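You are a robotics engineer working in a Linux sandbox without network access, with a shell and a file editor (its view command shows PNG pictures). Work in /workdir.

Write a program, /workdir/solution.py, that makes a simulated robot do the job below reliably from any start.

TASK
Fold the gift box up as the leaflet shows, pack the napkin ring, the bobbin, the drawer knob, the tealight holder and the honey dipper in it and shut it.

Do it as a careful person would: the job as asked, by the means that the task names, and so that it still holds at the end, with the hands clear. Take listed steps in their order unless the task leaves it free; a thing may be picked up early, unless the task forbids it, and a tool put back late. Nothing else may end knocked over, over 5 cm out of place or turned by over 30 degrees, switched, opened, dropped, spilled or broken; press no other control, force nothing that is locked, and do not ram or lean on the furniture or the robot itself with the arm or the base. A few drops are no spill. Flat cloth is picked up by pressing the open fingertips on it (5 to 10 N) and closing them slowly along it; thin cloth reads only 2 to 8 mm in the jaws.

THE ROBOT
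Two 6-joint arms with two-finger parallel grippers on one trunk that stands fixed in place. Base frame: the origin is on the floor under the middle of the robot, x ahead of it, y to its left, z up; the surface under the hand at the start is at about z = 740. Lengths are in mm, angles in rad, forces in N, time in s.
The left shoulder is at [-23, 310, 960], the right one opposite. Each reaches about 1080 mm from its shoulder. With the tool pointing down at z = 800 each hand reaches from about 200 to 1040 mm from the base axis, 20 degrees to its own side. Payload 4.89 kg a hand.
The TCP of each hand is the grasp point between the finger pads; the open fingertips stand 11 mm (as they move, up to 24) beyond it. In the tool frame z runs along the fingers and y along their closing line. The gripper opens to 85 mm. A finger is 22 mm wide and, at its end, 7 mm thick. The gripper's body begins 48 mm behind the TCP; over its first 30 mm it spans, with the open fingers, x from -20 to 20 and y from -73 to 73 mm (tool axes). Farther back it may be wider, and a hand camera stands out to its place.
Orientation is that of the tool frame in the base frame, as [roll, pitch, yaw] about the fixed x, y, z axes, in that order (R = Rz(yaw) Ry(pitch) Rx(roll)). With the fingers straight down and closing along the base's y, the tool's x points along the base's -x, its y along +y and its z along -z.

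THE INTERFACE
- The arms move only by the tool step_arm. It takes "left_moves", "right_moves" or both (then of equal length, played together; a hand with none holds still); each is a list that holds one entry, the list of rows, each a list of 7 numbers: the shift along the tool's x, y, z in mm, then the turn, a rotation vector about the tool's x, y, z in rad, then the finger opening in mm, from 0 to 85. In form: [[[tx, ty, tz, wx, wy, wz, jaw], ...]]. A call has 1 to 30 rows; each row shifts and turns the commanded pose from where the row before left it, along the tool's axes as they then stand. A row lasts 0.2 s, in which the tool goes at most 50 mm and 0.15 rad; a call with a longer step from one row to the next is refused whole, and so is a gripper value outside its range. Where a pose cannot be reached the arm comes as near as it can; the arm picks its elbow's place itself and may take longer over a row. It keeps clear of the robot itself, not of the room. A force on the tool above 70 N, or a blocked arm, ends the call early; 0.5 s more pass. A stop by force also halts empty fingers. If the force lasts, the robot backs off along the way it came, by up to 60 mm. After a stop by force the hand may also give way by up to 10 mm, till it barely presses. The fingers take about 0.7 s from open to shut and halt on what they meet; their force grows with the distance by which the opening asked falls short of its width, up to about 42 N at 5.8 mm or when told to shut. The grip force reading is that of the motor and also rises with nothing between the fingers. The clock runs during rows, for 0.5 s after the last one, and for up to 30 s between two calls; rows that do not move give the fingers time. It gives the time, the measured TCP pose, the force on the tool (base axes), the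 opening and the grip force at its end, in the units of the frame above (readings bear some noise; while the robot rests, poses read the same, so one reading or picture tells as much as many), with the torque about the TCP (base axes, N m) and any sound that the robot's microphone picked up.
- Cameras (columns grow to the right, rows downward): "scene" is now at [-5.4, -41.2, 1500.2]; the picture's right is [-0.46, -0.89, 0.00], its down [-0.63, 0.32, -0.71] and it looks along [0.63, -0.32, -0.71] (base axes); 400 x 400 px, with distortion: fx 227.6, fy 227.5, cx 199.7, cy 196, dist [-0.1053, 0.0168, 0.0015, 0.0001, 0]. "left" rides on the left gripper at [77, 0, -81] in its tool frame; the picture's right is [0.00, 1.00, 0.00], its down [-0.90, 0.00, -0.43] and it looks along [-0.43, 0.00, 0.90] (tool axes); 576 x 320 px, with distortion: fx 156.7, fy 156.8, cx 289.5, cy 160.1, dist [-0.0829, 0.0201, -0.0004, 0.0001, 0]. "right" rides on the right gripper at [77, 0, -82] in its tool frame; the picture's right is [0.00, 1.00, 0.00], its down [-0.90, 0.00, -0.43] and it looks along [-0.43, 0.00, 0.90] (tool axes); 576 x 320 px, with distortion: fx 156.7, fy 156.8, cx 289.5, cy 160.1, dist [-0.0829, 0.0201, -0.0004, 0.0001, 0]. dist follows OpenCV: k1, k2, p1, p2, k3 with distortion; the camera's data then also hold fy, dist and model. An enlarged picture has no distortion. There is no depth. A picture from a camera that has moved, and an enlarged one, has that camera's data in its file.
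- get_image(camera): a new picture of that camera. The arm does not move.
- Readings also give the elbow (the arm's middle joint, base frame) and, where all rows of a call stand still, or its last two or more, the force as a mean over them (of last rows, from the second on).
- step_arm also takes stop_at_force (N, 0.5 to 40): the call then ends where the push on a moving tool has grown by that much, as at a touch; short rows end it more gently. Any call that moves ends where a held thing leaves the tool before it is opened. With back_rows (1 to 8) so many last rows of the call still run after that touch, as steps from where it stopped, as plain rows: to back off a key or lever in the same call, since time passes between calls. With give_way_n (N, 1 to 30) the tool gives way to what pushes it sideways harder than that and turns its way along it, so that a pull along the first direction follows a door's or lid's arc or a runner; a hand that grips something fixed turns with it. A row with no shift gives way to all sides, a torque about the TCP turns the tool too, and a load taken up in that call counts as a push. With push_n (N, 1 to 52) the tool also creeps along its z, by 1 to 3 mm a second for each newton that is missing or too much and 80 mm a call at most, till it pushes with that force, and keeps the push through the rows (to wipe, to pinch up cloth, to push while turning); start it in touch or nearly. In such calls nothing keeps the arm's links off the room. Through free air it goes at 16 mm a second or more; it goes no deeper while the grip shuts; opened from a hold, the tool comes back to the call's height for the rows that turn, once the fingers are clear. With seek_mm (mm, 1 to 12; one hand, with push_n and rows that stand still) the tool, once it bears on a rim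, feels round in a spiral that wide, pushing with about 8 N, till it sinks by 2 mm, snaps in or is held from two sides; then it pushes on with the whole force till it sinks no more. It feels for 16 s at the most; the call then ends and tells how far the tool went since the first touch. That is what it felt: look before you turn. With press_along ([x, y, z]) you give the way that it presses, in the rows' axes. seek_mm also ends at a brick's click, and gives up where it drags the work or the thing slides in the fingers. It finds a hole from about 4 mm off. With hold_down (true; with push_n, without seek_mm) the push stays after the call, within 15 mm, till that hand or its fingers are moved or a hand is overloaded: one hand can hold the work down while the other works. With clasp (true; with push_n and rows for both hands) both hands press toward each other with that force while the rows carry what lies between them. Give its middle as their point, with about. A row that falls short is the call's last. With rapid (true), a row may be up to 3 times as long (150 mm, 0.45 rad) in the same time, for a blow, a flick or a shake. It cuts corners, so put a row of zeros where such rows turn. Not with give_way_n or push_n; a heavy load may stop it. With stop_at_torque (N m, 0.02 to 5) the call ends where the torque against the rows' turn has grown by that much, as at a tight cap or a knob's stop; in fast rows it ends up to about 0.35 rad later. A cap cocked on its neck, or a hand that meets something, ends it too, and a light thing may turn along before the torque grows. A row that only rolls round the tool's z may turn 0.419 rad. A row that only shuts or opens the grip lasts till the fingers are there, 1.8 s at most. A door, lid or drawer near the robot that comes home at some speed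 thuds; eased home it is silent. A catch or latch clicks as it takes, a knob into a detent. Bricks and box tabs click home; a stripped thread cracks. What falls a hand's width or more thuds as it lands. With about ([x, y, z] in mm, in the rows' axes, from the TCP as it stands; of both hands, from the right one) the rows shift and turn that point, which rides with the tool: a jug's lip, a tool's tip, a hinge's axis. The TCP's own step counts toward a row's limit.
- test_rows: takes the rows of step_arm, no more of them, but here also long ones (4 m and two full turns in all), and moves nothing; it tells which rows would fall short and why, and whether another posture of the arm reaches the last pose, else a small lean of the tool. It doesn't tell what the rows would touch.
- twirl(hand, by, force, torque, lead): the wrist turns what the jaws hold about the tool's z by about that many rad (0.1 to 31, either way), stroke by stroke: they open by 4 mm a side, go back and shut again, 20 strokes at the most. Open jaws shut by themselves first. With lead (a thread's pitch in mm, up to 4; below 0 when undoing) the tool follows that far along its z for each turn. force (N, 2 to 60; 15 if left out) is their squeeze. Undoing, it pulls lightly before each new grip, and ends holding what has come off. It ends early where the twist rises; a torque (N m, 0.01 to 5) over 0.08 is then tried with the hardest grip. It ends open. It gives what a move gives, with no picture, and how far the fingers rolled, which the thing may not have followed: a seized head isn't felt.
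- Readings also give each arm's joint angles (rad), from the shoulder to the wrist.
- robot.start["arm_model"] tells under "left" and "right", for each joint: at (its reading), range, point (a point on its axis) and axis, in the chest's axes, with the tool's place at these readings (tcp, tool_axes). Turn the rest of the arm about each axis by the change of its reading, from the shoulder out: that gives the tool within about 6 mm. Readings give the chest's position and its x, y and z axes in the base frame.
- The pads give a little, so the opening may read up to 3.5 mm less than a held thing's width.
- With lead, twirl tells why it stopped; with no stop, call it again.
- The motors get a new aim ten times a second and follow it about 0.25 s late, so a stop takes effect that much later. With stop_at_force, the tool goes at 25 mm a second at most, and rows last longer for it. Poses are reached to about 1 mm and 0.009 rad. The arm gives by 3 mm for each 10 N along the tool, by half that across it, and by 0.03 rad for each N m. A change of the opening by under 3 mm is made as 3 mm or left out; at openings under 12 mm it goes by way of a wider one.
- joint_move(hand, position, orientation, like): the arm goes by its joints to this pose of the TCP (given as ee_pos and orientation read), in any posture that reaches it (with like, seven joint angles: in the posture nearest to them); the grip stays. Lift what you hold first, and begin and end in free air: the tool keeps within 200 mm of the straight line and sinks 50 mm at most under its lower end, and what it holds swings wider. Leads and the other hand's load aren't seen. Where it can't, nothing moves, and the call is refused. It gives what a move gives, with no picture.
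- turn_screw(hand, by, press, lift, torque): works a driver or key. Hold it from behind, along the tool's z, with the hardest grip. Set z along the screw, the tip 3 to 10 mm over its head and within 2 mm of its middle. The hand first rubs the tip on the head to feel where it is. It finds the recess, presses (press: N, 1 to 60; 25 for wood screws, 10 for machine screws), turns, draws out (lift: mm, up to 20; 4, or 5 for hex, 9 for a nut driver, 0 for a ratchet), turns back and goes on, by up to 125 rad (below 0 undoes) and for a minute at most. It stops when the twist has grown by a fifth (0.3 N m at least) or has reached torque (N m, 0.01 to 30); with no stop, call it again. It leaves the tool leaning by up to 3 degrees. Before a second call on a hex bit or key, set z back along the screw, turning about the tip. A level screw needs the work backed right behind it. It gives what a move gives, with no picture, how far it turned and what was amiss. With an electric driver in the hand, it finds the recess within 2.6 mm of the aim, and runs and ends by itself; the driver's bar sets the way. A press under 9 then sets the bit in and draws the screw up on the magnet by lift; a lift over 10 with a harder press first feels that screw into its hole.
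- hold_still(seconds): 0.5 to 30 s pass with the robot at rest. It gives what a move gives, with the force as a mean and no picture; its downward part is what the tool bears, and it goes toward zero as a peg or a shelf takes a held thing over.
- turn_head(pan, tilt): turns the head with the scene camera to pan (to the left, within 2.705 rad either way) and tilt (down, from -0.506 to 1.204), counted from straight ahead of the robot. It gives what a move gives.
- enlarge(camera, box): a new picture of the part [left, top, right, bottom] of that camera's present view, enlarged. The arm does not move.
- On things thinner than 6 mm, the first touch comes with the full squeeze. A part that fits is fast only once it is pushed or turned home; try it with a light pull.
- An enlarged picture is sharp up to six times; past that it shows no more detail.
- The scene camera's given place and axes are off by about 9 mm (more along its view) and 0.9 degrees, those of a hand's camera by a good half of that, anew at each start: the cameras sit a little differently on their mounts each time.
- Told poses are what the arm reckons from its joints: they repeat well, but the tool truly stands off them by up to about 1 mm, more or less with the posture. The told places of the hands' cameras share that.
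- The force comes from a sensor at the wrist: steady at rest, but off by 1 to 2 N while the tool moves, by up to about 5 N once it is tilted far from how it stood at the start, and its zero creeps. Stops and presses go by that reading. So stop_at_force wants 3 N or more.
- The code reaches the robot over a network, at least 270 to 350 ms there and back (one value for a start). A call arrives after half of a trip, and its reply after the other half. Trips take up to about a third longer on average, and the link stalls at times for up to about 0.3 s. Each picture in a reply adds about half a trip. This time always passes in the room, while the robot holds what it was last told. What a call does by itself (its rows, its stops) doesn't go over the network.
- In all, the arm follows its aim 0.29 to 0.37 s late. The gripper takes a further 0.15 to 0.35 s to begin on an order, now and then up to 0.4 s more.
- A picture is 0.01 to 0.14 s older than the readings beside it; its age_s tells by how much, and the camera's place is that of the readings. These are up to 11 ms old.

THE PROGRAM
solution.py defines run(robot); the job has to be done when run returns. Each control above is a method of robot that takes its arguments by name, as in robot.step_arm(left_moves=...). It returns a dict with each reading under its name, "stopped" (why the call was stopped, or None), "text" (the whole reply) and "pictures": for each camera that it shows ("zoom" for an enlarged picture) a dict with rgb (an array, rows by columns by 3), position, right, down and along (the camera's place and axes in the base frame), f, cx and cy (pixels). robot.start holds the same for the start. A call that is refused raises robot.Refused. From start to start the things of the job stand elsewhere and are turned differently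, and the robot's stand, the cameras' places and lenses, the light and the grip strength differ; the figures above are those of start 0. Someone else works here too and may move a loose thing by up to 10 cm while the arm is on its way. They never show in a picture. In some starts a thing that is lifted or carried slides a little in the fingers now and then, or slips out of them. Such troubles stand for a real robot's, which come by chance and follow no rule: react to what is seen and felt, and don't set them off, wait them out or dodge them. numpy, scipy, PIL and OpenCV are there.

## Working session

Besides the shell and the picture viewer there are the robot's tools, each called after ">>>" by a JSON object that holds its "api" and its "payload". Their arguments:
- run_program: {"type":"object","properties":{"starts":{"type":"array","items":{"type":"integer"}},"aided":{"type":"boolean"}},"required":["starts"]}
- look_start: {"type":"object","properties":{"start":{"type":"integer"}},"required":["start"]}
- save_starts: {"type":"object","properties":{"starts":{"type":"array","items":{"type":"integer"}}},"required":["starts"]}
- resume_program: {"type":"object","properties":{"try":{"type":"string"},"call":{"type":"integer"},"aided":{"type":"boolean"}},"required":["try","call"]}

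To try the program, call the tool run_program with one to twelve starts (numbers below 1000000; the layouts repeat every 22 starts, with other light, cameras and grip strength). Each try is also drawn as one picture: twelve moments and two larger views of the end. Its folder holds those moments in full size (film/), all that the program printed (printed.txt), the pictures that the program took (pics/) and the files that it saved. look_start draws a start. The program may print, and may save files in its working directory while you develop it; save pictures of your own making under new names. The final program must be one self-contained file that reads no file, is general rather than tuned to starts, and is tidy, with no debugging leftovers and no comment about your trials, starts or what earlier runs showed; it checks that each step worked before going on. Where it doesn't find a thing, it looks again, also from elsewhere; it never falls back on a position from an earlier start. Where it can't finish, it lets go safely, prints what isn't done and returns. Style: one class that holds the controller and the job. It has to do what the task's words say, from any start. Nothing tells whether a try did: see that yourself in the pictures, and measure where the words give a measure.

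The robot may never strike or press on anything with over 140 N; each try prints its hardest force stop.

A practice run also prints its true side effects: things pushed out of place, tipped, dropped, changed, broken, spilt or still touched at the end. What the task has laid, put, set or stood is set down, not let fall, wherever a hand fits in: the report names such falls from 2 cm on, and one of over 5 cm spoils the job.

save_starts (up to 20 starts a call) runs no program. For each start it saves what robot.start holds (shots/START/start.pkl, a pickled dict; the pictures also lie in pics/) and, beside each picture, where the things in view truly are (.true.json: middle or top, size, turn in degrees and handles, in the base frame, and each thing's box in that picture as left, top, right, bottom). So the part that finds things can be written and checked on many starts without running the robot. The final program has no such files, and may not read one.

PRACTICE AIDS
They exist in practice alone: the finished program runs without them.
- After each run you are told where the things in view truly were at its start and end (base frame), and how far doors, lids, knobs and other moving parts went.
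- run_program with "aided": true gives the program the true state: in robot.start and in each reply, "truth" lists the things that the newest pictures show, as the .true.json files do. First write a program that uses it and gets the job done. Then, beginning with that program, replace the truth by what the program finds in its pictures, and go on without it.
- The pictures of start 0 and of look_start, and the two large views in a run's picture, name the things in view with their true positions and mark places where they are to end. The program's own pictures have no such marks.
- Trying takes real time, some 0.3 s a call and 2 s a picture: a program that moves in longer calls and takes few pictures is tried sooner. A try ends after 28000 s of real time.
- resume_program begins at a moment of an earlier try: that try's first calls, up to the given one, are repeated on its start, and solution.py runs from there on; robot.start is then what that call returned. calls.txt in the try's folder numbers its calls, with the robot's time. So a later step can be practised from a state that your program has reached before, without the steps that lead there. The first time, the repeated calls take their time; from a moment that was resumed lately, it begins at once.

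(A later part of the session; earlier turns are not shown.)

View /workdir/my/scene0.png

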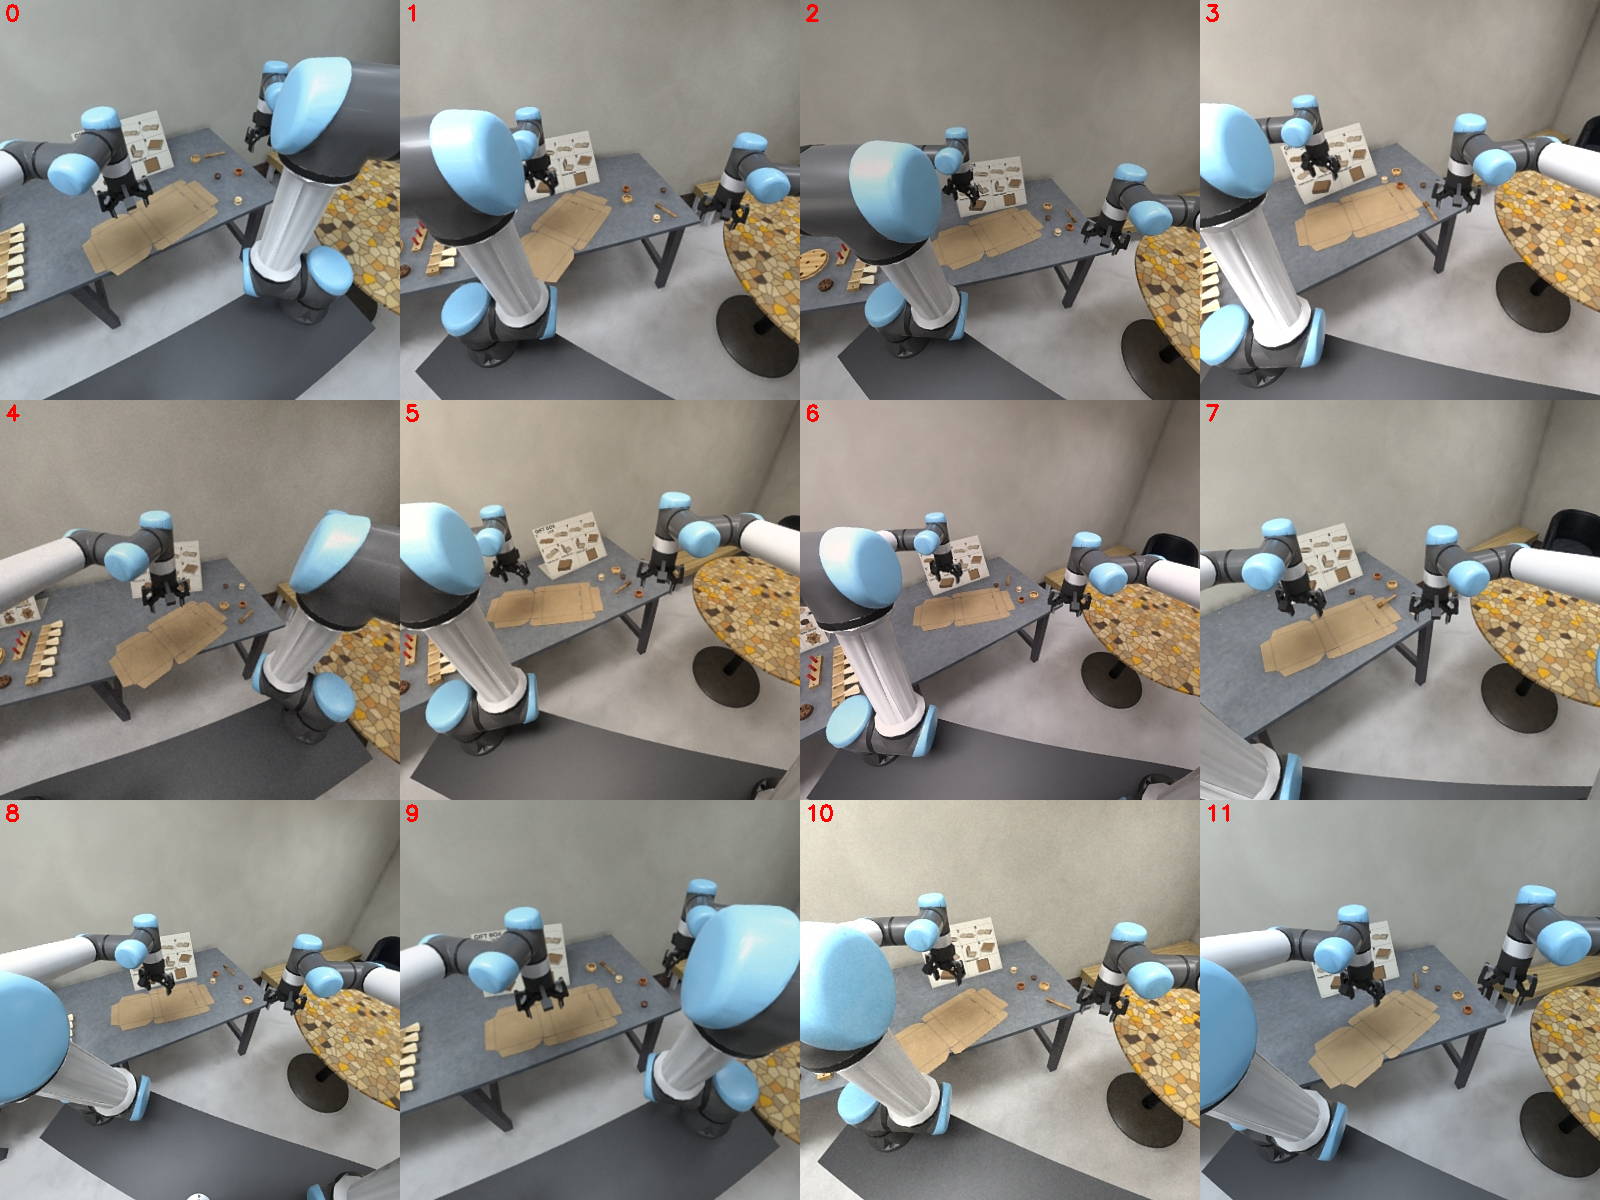

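View /workdir/my/hand0.png

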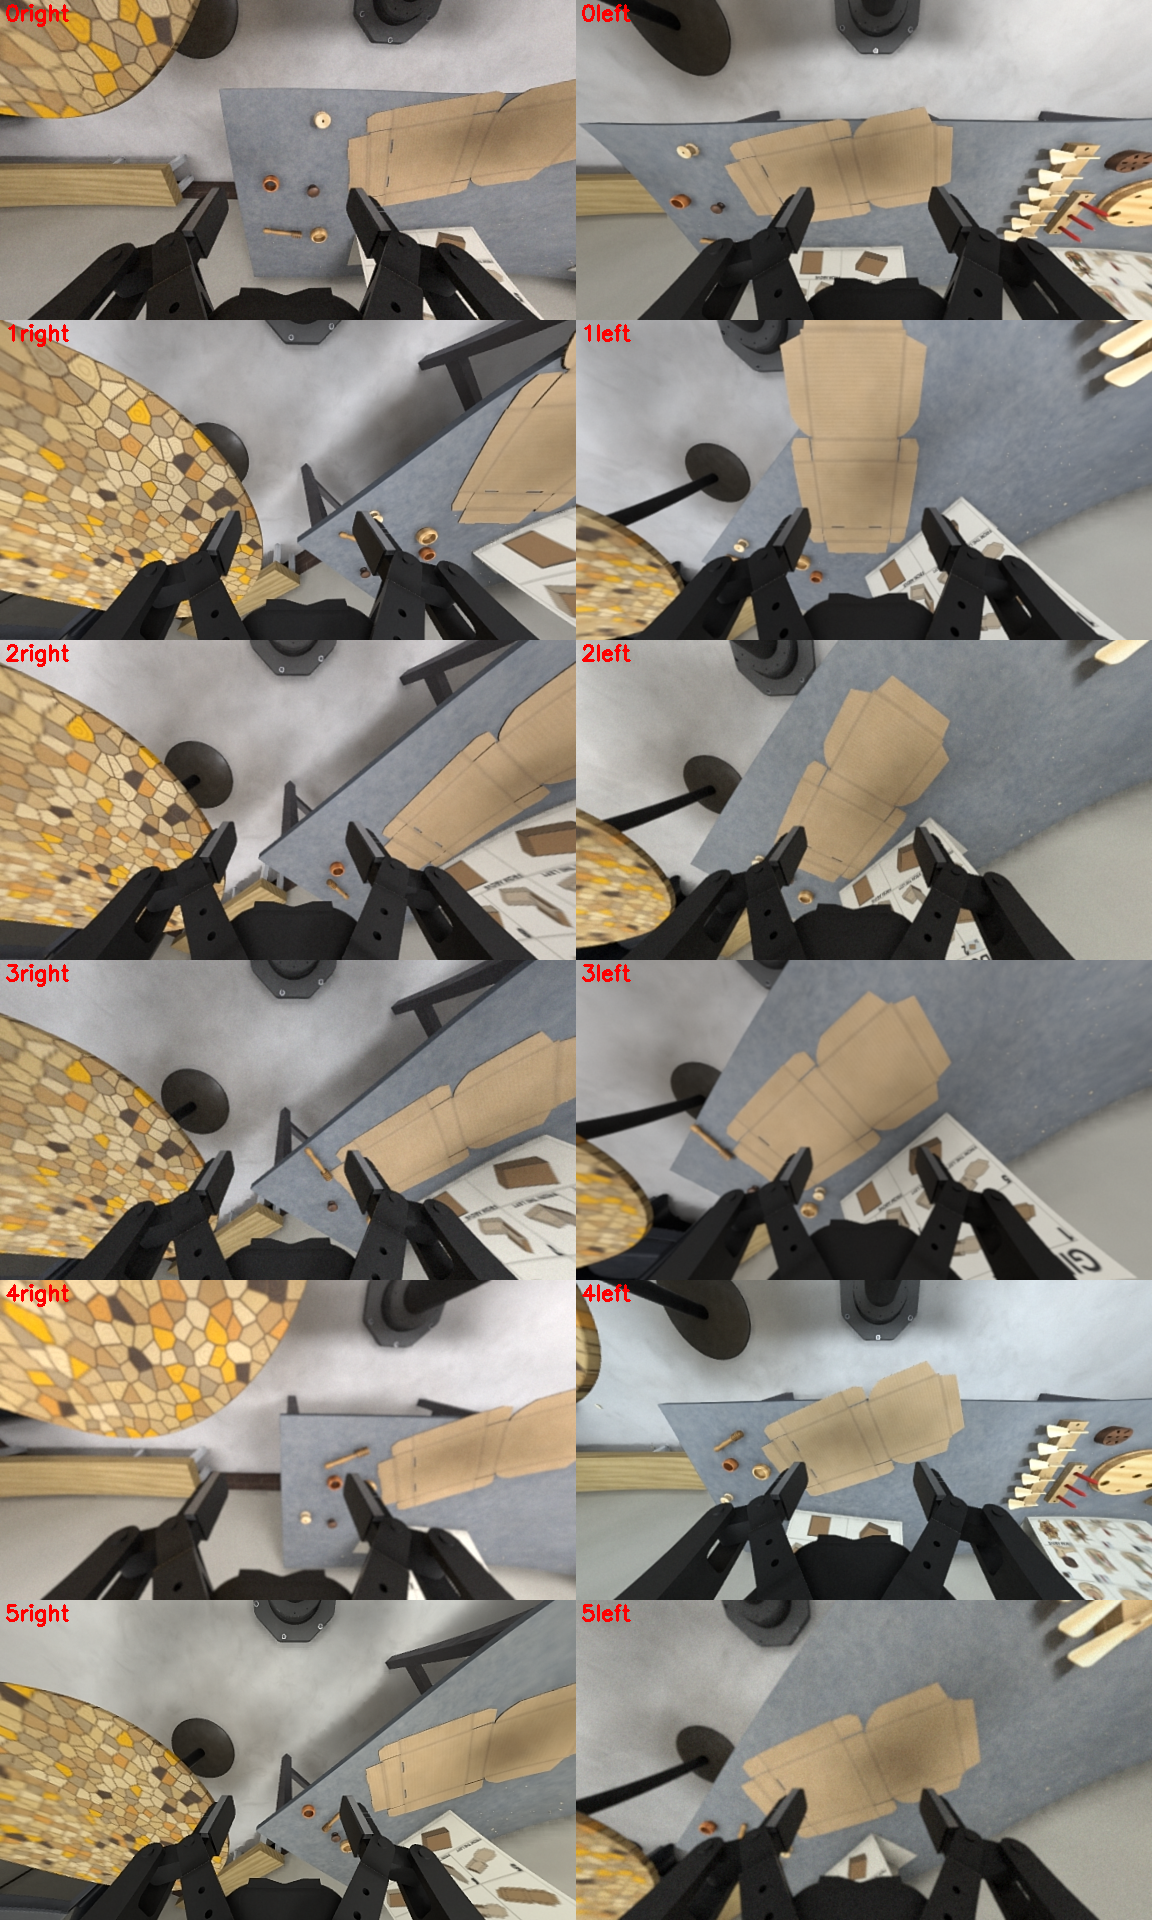

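```bash
cd /workdir; cat > solution.py <<'E'
import numpy as np, json
from scipy.spatial.transform import Rotation as Rot
def run(robot):
    s=robot.start
    print([k for k in s])
    for t in s.get('truth',[]): print(t)
    r=robot.enlarge(camera='scene',box=[120,95,220,195])
    print(r['text']); print({k:(v if k!='rgb' else v.shape) for k,v in r['pictures']['zoom'].items()})
    r=robot.enlarge(camera='scene',box=[128,105,178,155])
    r=robot.enlarge(camera='scene',box=[160,100,210,150])
    r=robot.enlarge(camera='scene',box=[135,130,185,180])
    r=robot.enlarge(camera='scene',box=[165,125,215,175])
    r=robot.enlarge(camera='scene',box=[80,130,260,260])
    r=robot.step_arm(left_moves=[[[0,0,-10,0,0,0,0]]])
    print(r['text']); print(r.keys(), r['pictures'].keys())
    print([a for a in dir(robot) if not a.startswith('_')])
E
```

```text
(no output)
```

>>> {"api": "run_program", "payload": {"starts": [5], "aided": true}}

```text
start 5: the program ran to its end; ended at 5 s after 7 calls; force stops 0; side effects: none; picture: runs/003_start5/film.png
truly, at the start (base frame, mm): gift box middle [699.0, 420.0, 742.0], turned 23.0 degrees; napkin ring middle [845.0, 39.0, 751.0], turned -7.0 degrees; gift box inside top [698.0, 421.0, 743.0], turned 23.0 degrees; bobbin middle [939.0, 270.0, 752.0], turned 171.0 degrees; drawer knob middle [973.0, 146.0, 752.0], turned -112.0 degrees; tealight holder middle [1026.0, 200.0, 751.0], turned -174.0 degrees; honey dipper middle [882.0, 130.0, 751.0], turned -31.0 degrees; gift box left back ear middle [539.0, 489.0, 742.0], turned to -0.0 degrees (shut 90.0, open 0.0); gift box left lid wing middle [500.0, 608.0, 741.0], turned to 0.0 degrees (shut 90.0, open 0.0); gift box back wall middle [650.0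, 536.0, 742.0], turned to -0.1 degrees (shut 90.0, open 0.0); gift box lid middle [604.0, 647.0, 741.0], turned to 0.1 degrees (shut 90.0, open 0.0); gift box left side middle [587.0, 373.0, 742.0], turned to -0.0 degrees (shut 90.0, open 0.0); gift box right back ear middle [762.0, 582.0, 742.0], turned to -0.0 degrees (shut 90.0, open 0.0); gift box lid flap middle [559.0, 754.0, 741.0], turned to -0.0 degrees (shut 90.0, open 0.0); gift box right lid wing middle [705.0, 693.0, 741.0], turned to 0.0 degrees (shut 90.0, open 0.0); gift box right side middle [810.0, 466.0, 742.0], turned to -0.0 degrees (shut 90.0, open 0.0)
truly, at the end (base frame, mm): gift box middle [699.0, 420.0, 742.0], turned 23.0 degrees; napkin ring middle [845.0, 39.0, 751.0], turned -7.0 degrees; gift box inside top [698.0, 421.0, 743.0], turned 23.0 degrees; bobbin middle [939.0, 270.0, 752.0], turned 171.0 degrees; drawer knob middle [973.0, 146.0, 752.0], turned -112.0 degrees; tealight holder middle [1026.0, 200.0, 751.0], turned -174.0 degrees; honey dipper middle [882.0, 130.0, 751.0], turned -31.0 degrees; gift box left back ear middle [539.0, 489.0, 742.0], turned to -0.0 degrees (shut 90.0, open 0.0); gift box left lid wing middle [500.0, 608.0, 741.0], turned to 0.0 degrees (shut 90.0, open 0.0); gift box back wall middle [650.0, 536.0, 742.0], turned to -0.1 degrees (shut 90.0, open 0.0); gift box lid middle [604.0, 647.0, 741.0], turned to 0.1 degrees (shut 90.0, open 0.0); gift box left side middle [587.0, 373.0, 742.0], turned to -0.0 degrees (shut 90.0, open 0.0); gift box right back ear middle [762.0, 582.0, 742.0], turned to -0.0 degrees (shut 90.0, open 0.0); gift box lid flap middle [559.0, 754.0, 741.0], turned to -0.0 degrees (shut 90.0, open 0.0); gift box right lid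 wing middle [705.0, 693.0, 741.0], turned to 0.0 degrees (shut 90.0, open 0.0); gift box right side middle [810.0, 466.0, 742.0], turned to -0.0 degrees (shut 90.0, open 0.0)
truly, parts that move: gift box left back ear turns from 90 (shut) to 0 (open) degrees: -0 at the start, -0 to -0 on the way, -0 at the end; gift box left lid wing turns from 90 (shut) to 0 (open) degrees: 0 at the start, 0 to 0 on the way, 0 at the end; gift box back wall turns from 90 (shut) to 0 (open) degrees: -0.1 at the start, -0.1 to -0.1 on the way, -0.1 at the end; gift box lid turns from 90 (shut) to 0 (open) degrees: 0.1 at the start, 0.1 to 0.1 on the way, 0.1 at the end; gift box left side turns from 90 (shut) to 0 (open) degrees: -0 at the start, -0 to -0 on the way, -0 at the end; gift box right back ear turns from 90 (shut) to 0 (open) degrees: -0 at the start, -0 to -0 on the way, -0 at the end; gift box lid flap turns from 90 (shut) to 0 (open) degrees: -0 at the start, -0 to -0 on the way, -0 at the end; gift box right lid wing turns from 90 (shut) to 0 (open) degrees: 0 at the start, 0 to 0 on the way, 0 at the end
[609.0, 383.0, 742.0], 'now': -0.0, 'shut_open': [90.0, 0.0]}
{'name': 'gift box right back ear', 'centre': [762.0, 582.0, 742.0], 'handles': [[750.0, 599.0, 742.0]], 'moves': 'turns', 'axis': [0.92, 0.38, 0.0], 'pivot': [773.0, 557.0, 742.0], 'now': -0.0, 'shut_open': [90.0, 0.0]}
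{'name': 'gift box lid flap', 'centre': [559.0, 754.0, 741.0], 'handles': [[554.0, 766.0, 741.0]], 'moves': 'turns', 'axis': [0.92, 0.38, 0.0], 'pivot': [567.0, 736.0, 741.0], 'now': -0.0, 'shut_open': [90.0, 0.0]}
{'name': 'gift box right lid wing', 'centre': [705.0, 693.0, 741.0], 'handles': [[713.0, 708.0, 741.0]], 'moves': 'turns', 'axis': [0.38, -0.92, 0.0], 'pivot': [689.0, 683.0, 741.0], 'now': 0.0, 'shut_open': [90.0, 0.0]}
{'name': 'gift box right side', 'centre': [810.0, 466.0, 742.0], 'moves': 'turns', 'axis': [0.38, -0.92, 0.0], 'pivot': [788.0, 457.0, 742.0], 'now': -0.0, 'shut_open': [90.0, 0.0]}
3.82 times; it has an f, cx and cy of its own
{'position': array([   3.5,   23.4, 1503.7]), 'right': array([ 0.2536, -0.9673,  0.    ]), 'down': array([-0.6558, -0.172 , -0.7351]), 'along': array([ 0.711 ,  0.1864, -0.678 ]), 'f': 805.5, 'cx': 318.9, 'cy': 403.6, 'age_s': 0.045, 'rgb': (400, 400, 3)}
time_s: 5.0
left_ee_pos: [539.7, 526.1, 997.3]
left_orientation: [3.14, 0.0, 3.141]
left_wrist_force: [-0.1, -0.4, -1.1]
left_wrist_torque: [0.05, -0.02, -0.01]
left_opening: 0.0
left_finger_force: 33.4
left_joint angles: [-0.494, 0.021, 0.0, 1.93, 1.953, 1.573, -0.492]
left_elbow: [71.2, 417.6, 1385.0]
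right_ee_pos: [559.8, -22.9, 1050.7]
right_orientation: [3.14, 0.0, 3.141]
right_wrist_force: [0.2, 0.1, 0.1]
right_wrist_torque: [-0.01, 0.03, 0.0]
right_opening: 85.1
right_finger_force: 0.1
right_joint angles: [0.459, 0.332, 0.0, 1.417, 1.751, 1.571, 0.459]
right_elbow: [181.2, -351.9, 1361.9]
left joints allow a turn about the tool's z of: [2.443, -3.491]
chest position: [0.2, 0.0, 960.1]
chest axes: [[1.0, 0.0, 0.0], [0.0, 1.0, 0.0], [0.0, 0.0, 1.0]]
head pan, tilt: [0.257, 0.745]
dict_keys(['stopped', 'text', 'time_s', 'left_ee_pos', 'left_orientation', 'left_wrist_force', 'left_wrist_torque', 'left_opening', 'left_finger_force', 'left_joint angles', 'left_elbow', 'right_ee_pos', 'right_orientation', 'right_wrist_force', 'right_wrist_torque', 'right_opening', 'right_finger_force', 'right_joint angles', 'right_elbow', "left joints allow a turn about the tool's z of", 'chest position', 'chest axes', 'head pan, tilt', 'truth', 'pictures']) dict_keys([])
['Refused', 'start']
```

```bash
cd /workdir; ls -R runs | head -60; cat runs/003_start5/calls.txt; cat runs/003_start5/printed.txt | head -30; python3 -c "
import cv2,glob,numpy as np
f=sorted(glob.glob('runs/003_start5/pics/*zoom*.png'));print(f)
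l=[cv2.resize(cv2.imread(x),(600,600),interpolation=cv2.INTER_CUBIC) for x in f]
cv2.imwrite('my/a.png',np.vstack([np.hstack(l[:3]),np.hstack(l[3:6])]))
"
```

```text
runs:
003_start5

runs/003_start5:
calls.txt
film
film.png
pics
printed.txt
solution.py

runs/003_start5/film:
00_0s.png
01_0s.png
02_0s.png
03_0s.png
04_0s.png
05_0s.png
06_5s.png
07_5s.png
08_5s.png
09_5s.png
10_5s.png
11_5s.png

runs/003_start5/pics:
000_left.json
000_left.png
000_right.json
000_right.png
000_scene.json
000_scene.png
001_zoom.json
001_zoom.png
002_zoom.json
002_zoom.png
003_zoom.json
003_zoom.png
004_zoom.json
004_zoom.png
005_zoom.json
005_zoom.png
006_zoom.json
006_zoom.png
1 0.3 s enlarge
2 0.8 s enlarge
3 1.2 s enlarge
4 1.7 s enlarge
5 2.3 s enlarge
6 2.8 s enlarge
7 5.0 s step_arm
['stopped', 'text', 'time_s', 'left_ee_pos', 'left_orientation', 'left_wrist_force', 'left_wrist_torque', 'left_opening', 'left_finger_force', 'left_joint angles', 'left_elbow', 'right_ee_pos', 'right_orientation', 'right_wrist_force', 'right_wrist_torque', 'right_opening', 'right_finger_force', 'right_joint angles', 'right_elbow', 'chest position', 'chest axes', 'head pan, tilt', 'truth', 'pictures', 'arm_model']
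{'name': 'gift box', 'centre': [699.0, 420.0, 742.0], 'size': [193.0, 203.0, 3.0], 'yaw': 23.0, 'tilt': 0, 'foot_top_z': [740.0, 743.0]}
{'name': 'napkin ring', 'centre': [845.0, 39.0, 751.0], 'size': [44.0, 44.0, 22.0], 'yaw': -7.0, 'tilt': 0, 'foot_top_z': [740.0, 762.0]}
{'name': 'gift box inside', 'top': [698.0, 421.0, 743.0], 'size': [166.0, 166.0], 'yaw': 23.0}
{'name': 'bobbin', 'centre': [939.0, 270.0, 752.0], 'size': [33.0, 33.0, 25.0], 'yaw': 171.0, 'tilt': 0, 'foot_top_z': [740.0, 765.0]}
{'name': 'drawer knob', 'centre': [973.0, 146.0, 752.0], 'size': [34.0, 33.0, 25.0], 'yaw': -112.0, 'tilt': 0, 'foot_top_z': [740.0, 765.0]}
{'name': 'tealight holder', 'centre': [1026.0, 200.0, 751.0], 'size': [55.0, 55.0, 23.0], 'yaw': -174.0, 'tilt': 0, 'foot_top_z': [740.0, 763.0]}
{'name': 'honey dipper', 'centre': [882.0, 130.0, 751.0], 'size': [123.0, 23.0, 23.0], 'yaw': -31.0, 'tilt': 0, 'foot_top_z': [740.0, 763.0]}
{'name': 'gift box left back ear', 'centre': [539.0, 489.0, 742.0], 'handles': [[540.0, 512.0, 742.0]], 'moves': 'turns', 'axis': [0.92, 0.38, 0.0], 'pivot': [549.0, 464.0, 742.0], 'now': -0.0, 'shut_open': [90.0, 0.0]}
{'name': 'gift box left lid wing', 'centre': [500.0, 608.0, 741.0], 'handles': [[484.0, 612.0, 741.0]], 'moves': 'turns', 'axis': [-0.38, 0.92, 0.0], 'pivot': [519.0, 612.0, 741.0], 'now': 0.0, 'shut_open': [90.0, 0.0]}
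{'name': 'gift box back wall', 'centre': [650.0, 536.0, 742.0], 'moves': 'turns', 'axis': [0.92, 0.38, 0.0], 'pivot': [659.0, 514.0, 742.0], 'now': -0.1, 'shut_open': [90.0, 0.0]}
{'name': 'gift box lid', 'centre': [604.0, 647.0, 741.0], 'moves': 'turns', 'axis': [0.92, 0.38, 0.0], 'pivot': [641.0, 558.0, 741.0], 'now': 0.1, 'shut_open': [90.0, 0.0]}
{'name': 'gift box left side', 'centre': [587.0, 373.0, 742.0], 'moves': 'turns', 'axis': [-0.38, 0.92, 0.0], 'pivot': [609.0, 383.0, 742.0], 'now': -0.0, 'shut_open': [90.0, 0.0]}
{'name': 'gift box right back ear', 'centre': [762.0, 582.0, 742.0], 'handles': [[750.0, 599.0, 742.0]], 'moves': 'turns', 'axis': [0.92, 0.38, 0.0], 'pivot': [773.0, 557.0, 742.0], 'now': -0.0, 'shut_open': [90.0, 0.0]}
{'name': 'gift box lid flap', 'centre': [559.0, 754.0, 741.0], 'handles': [[554.0, 766.0, 741.0]], 'moves': 'turns', 'axis': [0.92, 0.38, 0.0], 'pivot': [567.0, 736.0, 741.0], 'now': -0.0, 'shut_open': [90.0, 0.0]}
{'name': 'gift box right lid wing', 'centre': [705.0, 693.0, 741.0], 'handles': [[713.0, 708.0, 741.0]], 'moves': 'turns', 'axis': [0.38, -0.92, 0.0], 'pivot': [689.0, 683.0, 741.0], 'now': 0.0, 'shut_open': [90.0, 0.0]}
{'name': 'gift box right side', 'centre': [810.0, 466.0, 742.0], 'moves': 'turns', 'axis': [0.38, -0.92, 0.0], 'pivot': [788.0, 457.0, 742.0], 'now': -0.0, 'shut_open': [90.0, 0.0]}
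3.82 times; it has an f, cx and cy of its own
{'position': array([   3.5,   23.4, 1503.7]), 'right': array([ 0.2536, -0.9673,  0.    ]), 'down': array([-0.6558, -0.172 , -0.7351]), 'along': array([ 0.711 ,  0.1864, -0.678 ]), 'f': 805.5, 'cx': 318.9, 'cy': 403.6, 'age_s': 0.045, 'rgb': (400, 400, 3)}
time_s: 5.0
left_ee_pos: [539.7, 526.1, 997.3]
left_orientation: [3.14, 0.0, 3.141]
left_wrist_force: [-0.1, -0.4, -1.1]
left_wrist_torque: [0.05, -0.02, -0.01]
left_opening: 0.0
left_finger_force: 33.4
left_joint angles: [-0.494, 0.021, 0.0, 1.93, 1.953, 1.573, -0.492]
left_elbow: [71.2, 417.6, 1385.0]
right_ee_pos: [559.8, -22.9, 1050.7]
right_orientation: [3.14, 0.0, 3.141]
['runs/003_start5/pics/001_zoom.png', 'runs/003_start5/pics/002_zoom.png', 'runs/003_start5/pics/003_zoom.png', 'runs/003_start5/pics/004_zoom.png', 'runs/003_start5/pics/005_zoom.png', 'runs/003_start5/pics/006_zoom.png']
```

View /workdir/my/a.png

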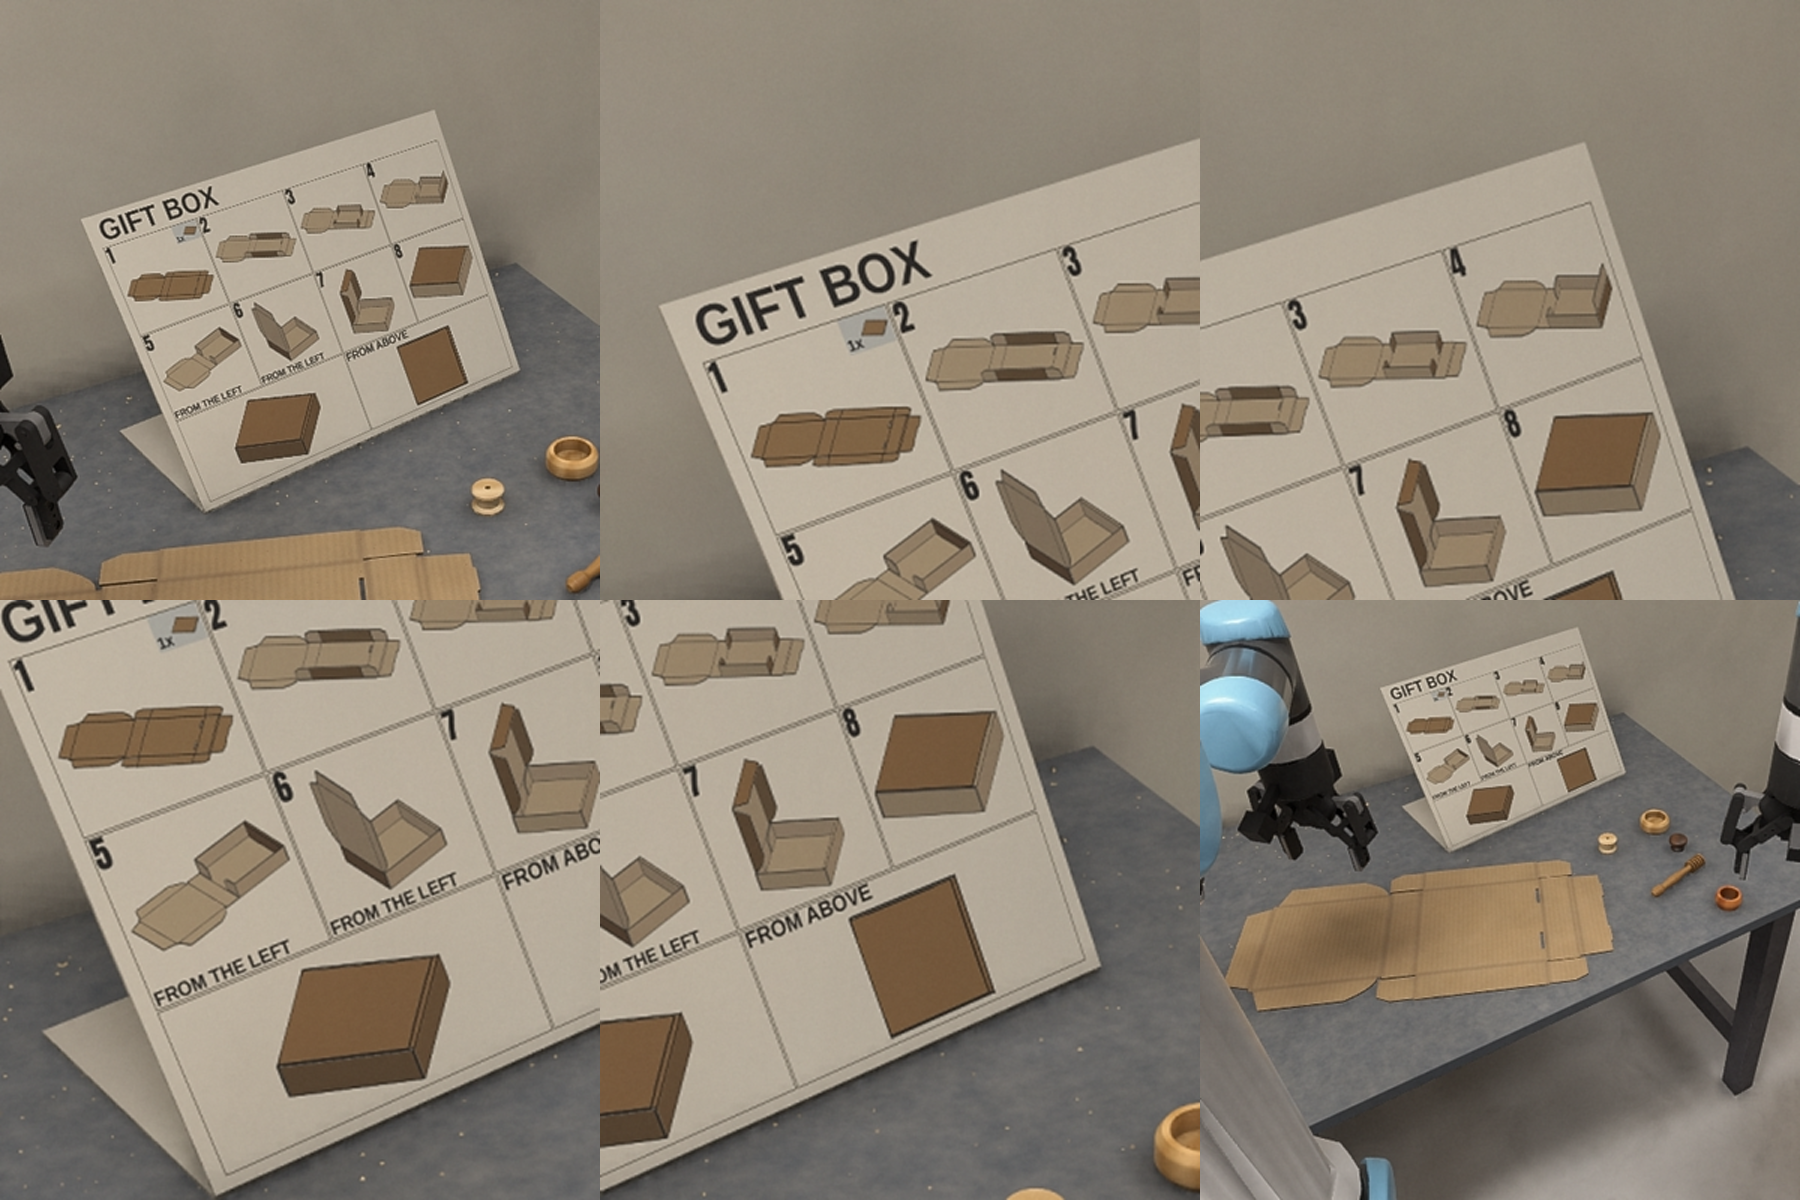

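```bash
cd /workdir; cat > my/geom.py <<'E'
import json,numpy as np,collections
acc=collections.defaultdict(list)
def load(s):
    T={}
    for c in ['scene','left','right']:
        for t in json.load(open(f'/workdir/shots/{s}/pics/000_{c}.true.json'))['things']: T[t['name']]=t
    return T
if __name__=='__main__':
  for s in range(22):
    T=load(s)
    c=np.array(T['gift box']['centre']); a=np.radians(T['gift box']['yaw'])
    if 'gift box lid' in T:
        d=np.array(T['gift box lid']['centre'])-c; a=np.arctan2(-d[0],d[1])
    R=np.array([[np.cos(a),-np.sin(a),0],[np.sin(a),np.cos(a),0],[0,0,1]])
    c[2]=740
    for n,t in T.items():
        if 'pivot' in t:
            acc[n].append(np.r_[R.T@(t['centre']-c),R.T@(t['pivot']-c),R.T@t['axis'],R.T@(t['handles'][0]-c) if 'handles' in t else [0,0,0],t['shut_open']])
  np.set_printoptions(precision=1,suppress=True,linewidth=200)
  for n,v in acc.items():
    m=np.mean(v,0); print(f'{n:28s}',len(v),'centre',m[:3],'pivot',m[3:6],'axis',m[6:9],'handle',m[9:12],m[12:], 'sd',np.std(v,0)[:6].max().round(1))
E
python3 my/geom.py
```

```text
gift box left lid wing       21 centre [-111.   249.5    1. ] pivot [-92.  246.4   1. ] axis [0. 1. 0.] handle [-124.1  260.4    1. ] [90.  0.] sd 0.4
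gift box left back ear       22 centre [-120.5  125.3    1.4] pivot [-121.3   98.2    1.4] axis [ 1. -0.  0.] handle [-110.9  145.8    1.4] [90.  0.] sd 0.5
gift box lid                 21 centre [  0.  246.4   1. ] pivot [ -0.1 149.6   1. ] axis [ 1. -0.  0.] handle [0. 0. 0.] [90.  0.] sd 0.5
gift box back wall           22 centre [  0.  125.9   1.4] pivot [ -0.2 101.7   1.4] axis [ 1. -0.  0.] handle [0. 0. 0.] [90.  0.] sd 0.5
gift box left side           20 centre [-120.7   -0.     1.4] pivot [-96.5   0.1   1.4] axis [0. 1. 0.] handle [0. 0. 0.] [90.  0.] sd 0.5
gift box lid flap            16 centre [ -0.3 362.4   1. ] pivot [ -0.2 342.6   1. ] axis [ 1. -0.  0.] handle [ -0.1 374.8   1. ] [90.  0.] sd 0.4
gift box left front ear      13 centre [-120.7 -127.3    1.5] pivot [-121.3  -98.     1.5] axis [-1. -0.  0.] handle [-111.  -149.9    1.5] [90.  0.] sd 0.5
gift box inner wall          4 centre [  -0.1 -179.7    1.8] pivot [  -0.1 -156.2    1.8] axis [-1. -0.  0.] handle [   0.1 -195.8    1.8] [90.  0.] sd 0.7
gift box right lid wing      18 centre [110.7 249.8   1. ] pivot [ 91.8 246.6   1. ] axis [-0. -1.  0.] handle [123.8 260.5   1. ] [90.  0.] sd 0.4
gift box right back ear      19 centre [120.5 125.3   1.3] pivot [121.2  98.3   1.3] axis [ 1. -0.  0.] handle [116.1 145.9   1.3] [90.  0.] sd 0.5
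gift box right side          14 centre [120.6   0.1   1.4] pivot [96.5  0.   1.4] axis [-0. -1.  0.] handle [0. 0. 0.] [90.  0.] sd 0.5
gift box front wall          4 centre [  -0.1 -125.9    1.8] pivot [  -0.4 -101.8    1.8] axis [-1. -0.  0.] handle [0. 0. 0.] [90.  0.] sd 0.5
gift box wall top            4 centre [  -0.3 -153.     1.5] pivot [  -0.3 -149.5    1.5] axis [-1. -0.  0.] handle [0. 0. 0.] [90.  0.] sd 0.5
gift box right front ear     1 centre [ 120.5 -127.9    2. ] pivot [121.6 -98.5   2. ] axis [-1.  0.  0.] handle [ 116.4 -150.9    2. ] [90.  0.] sd 0.0
```

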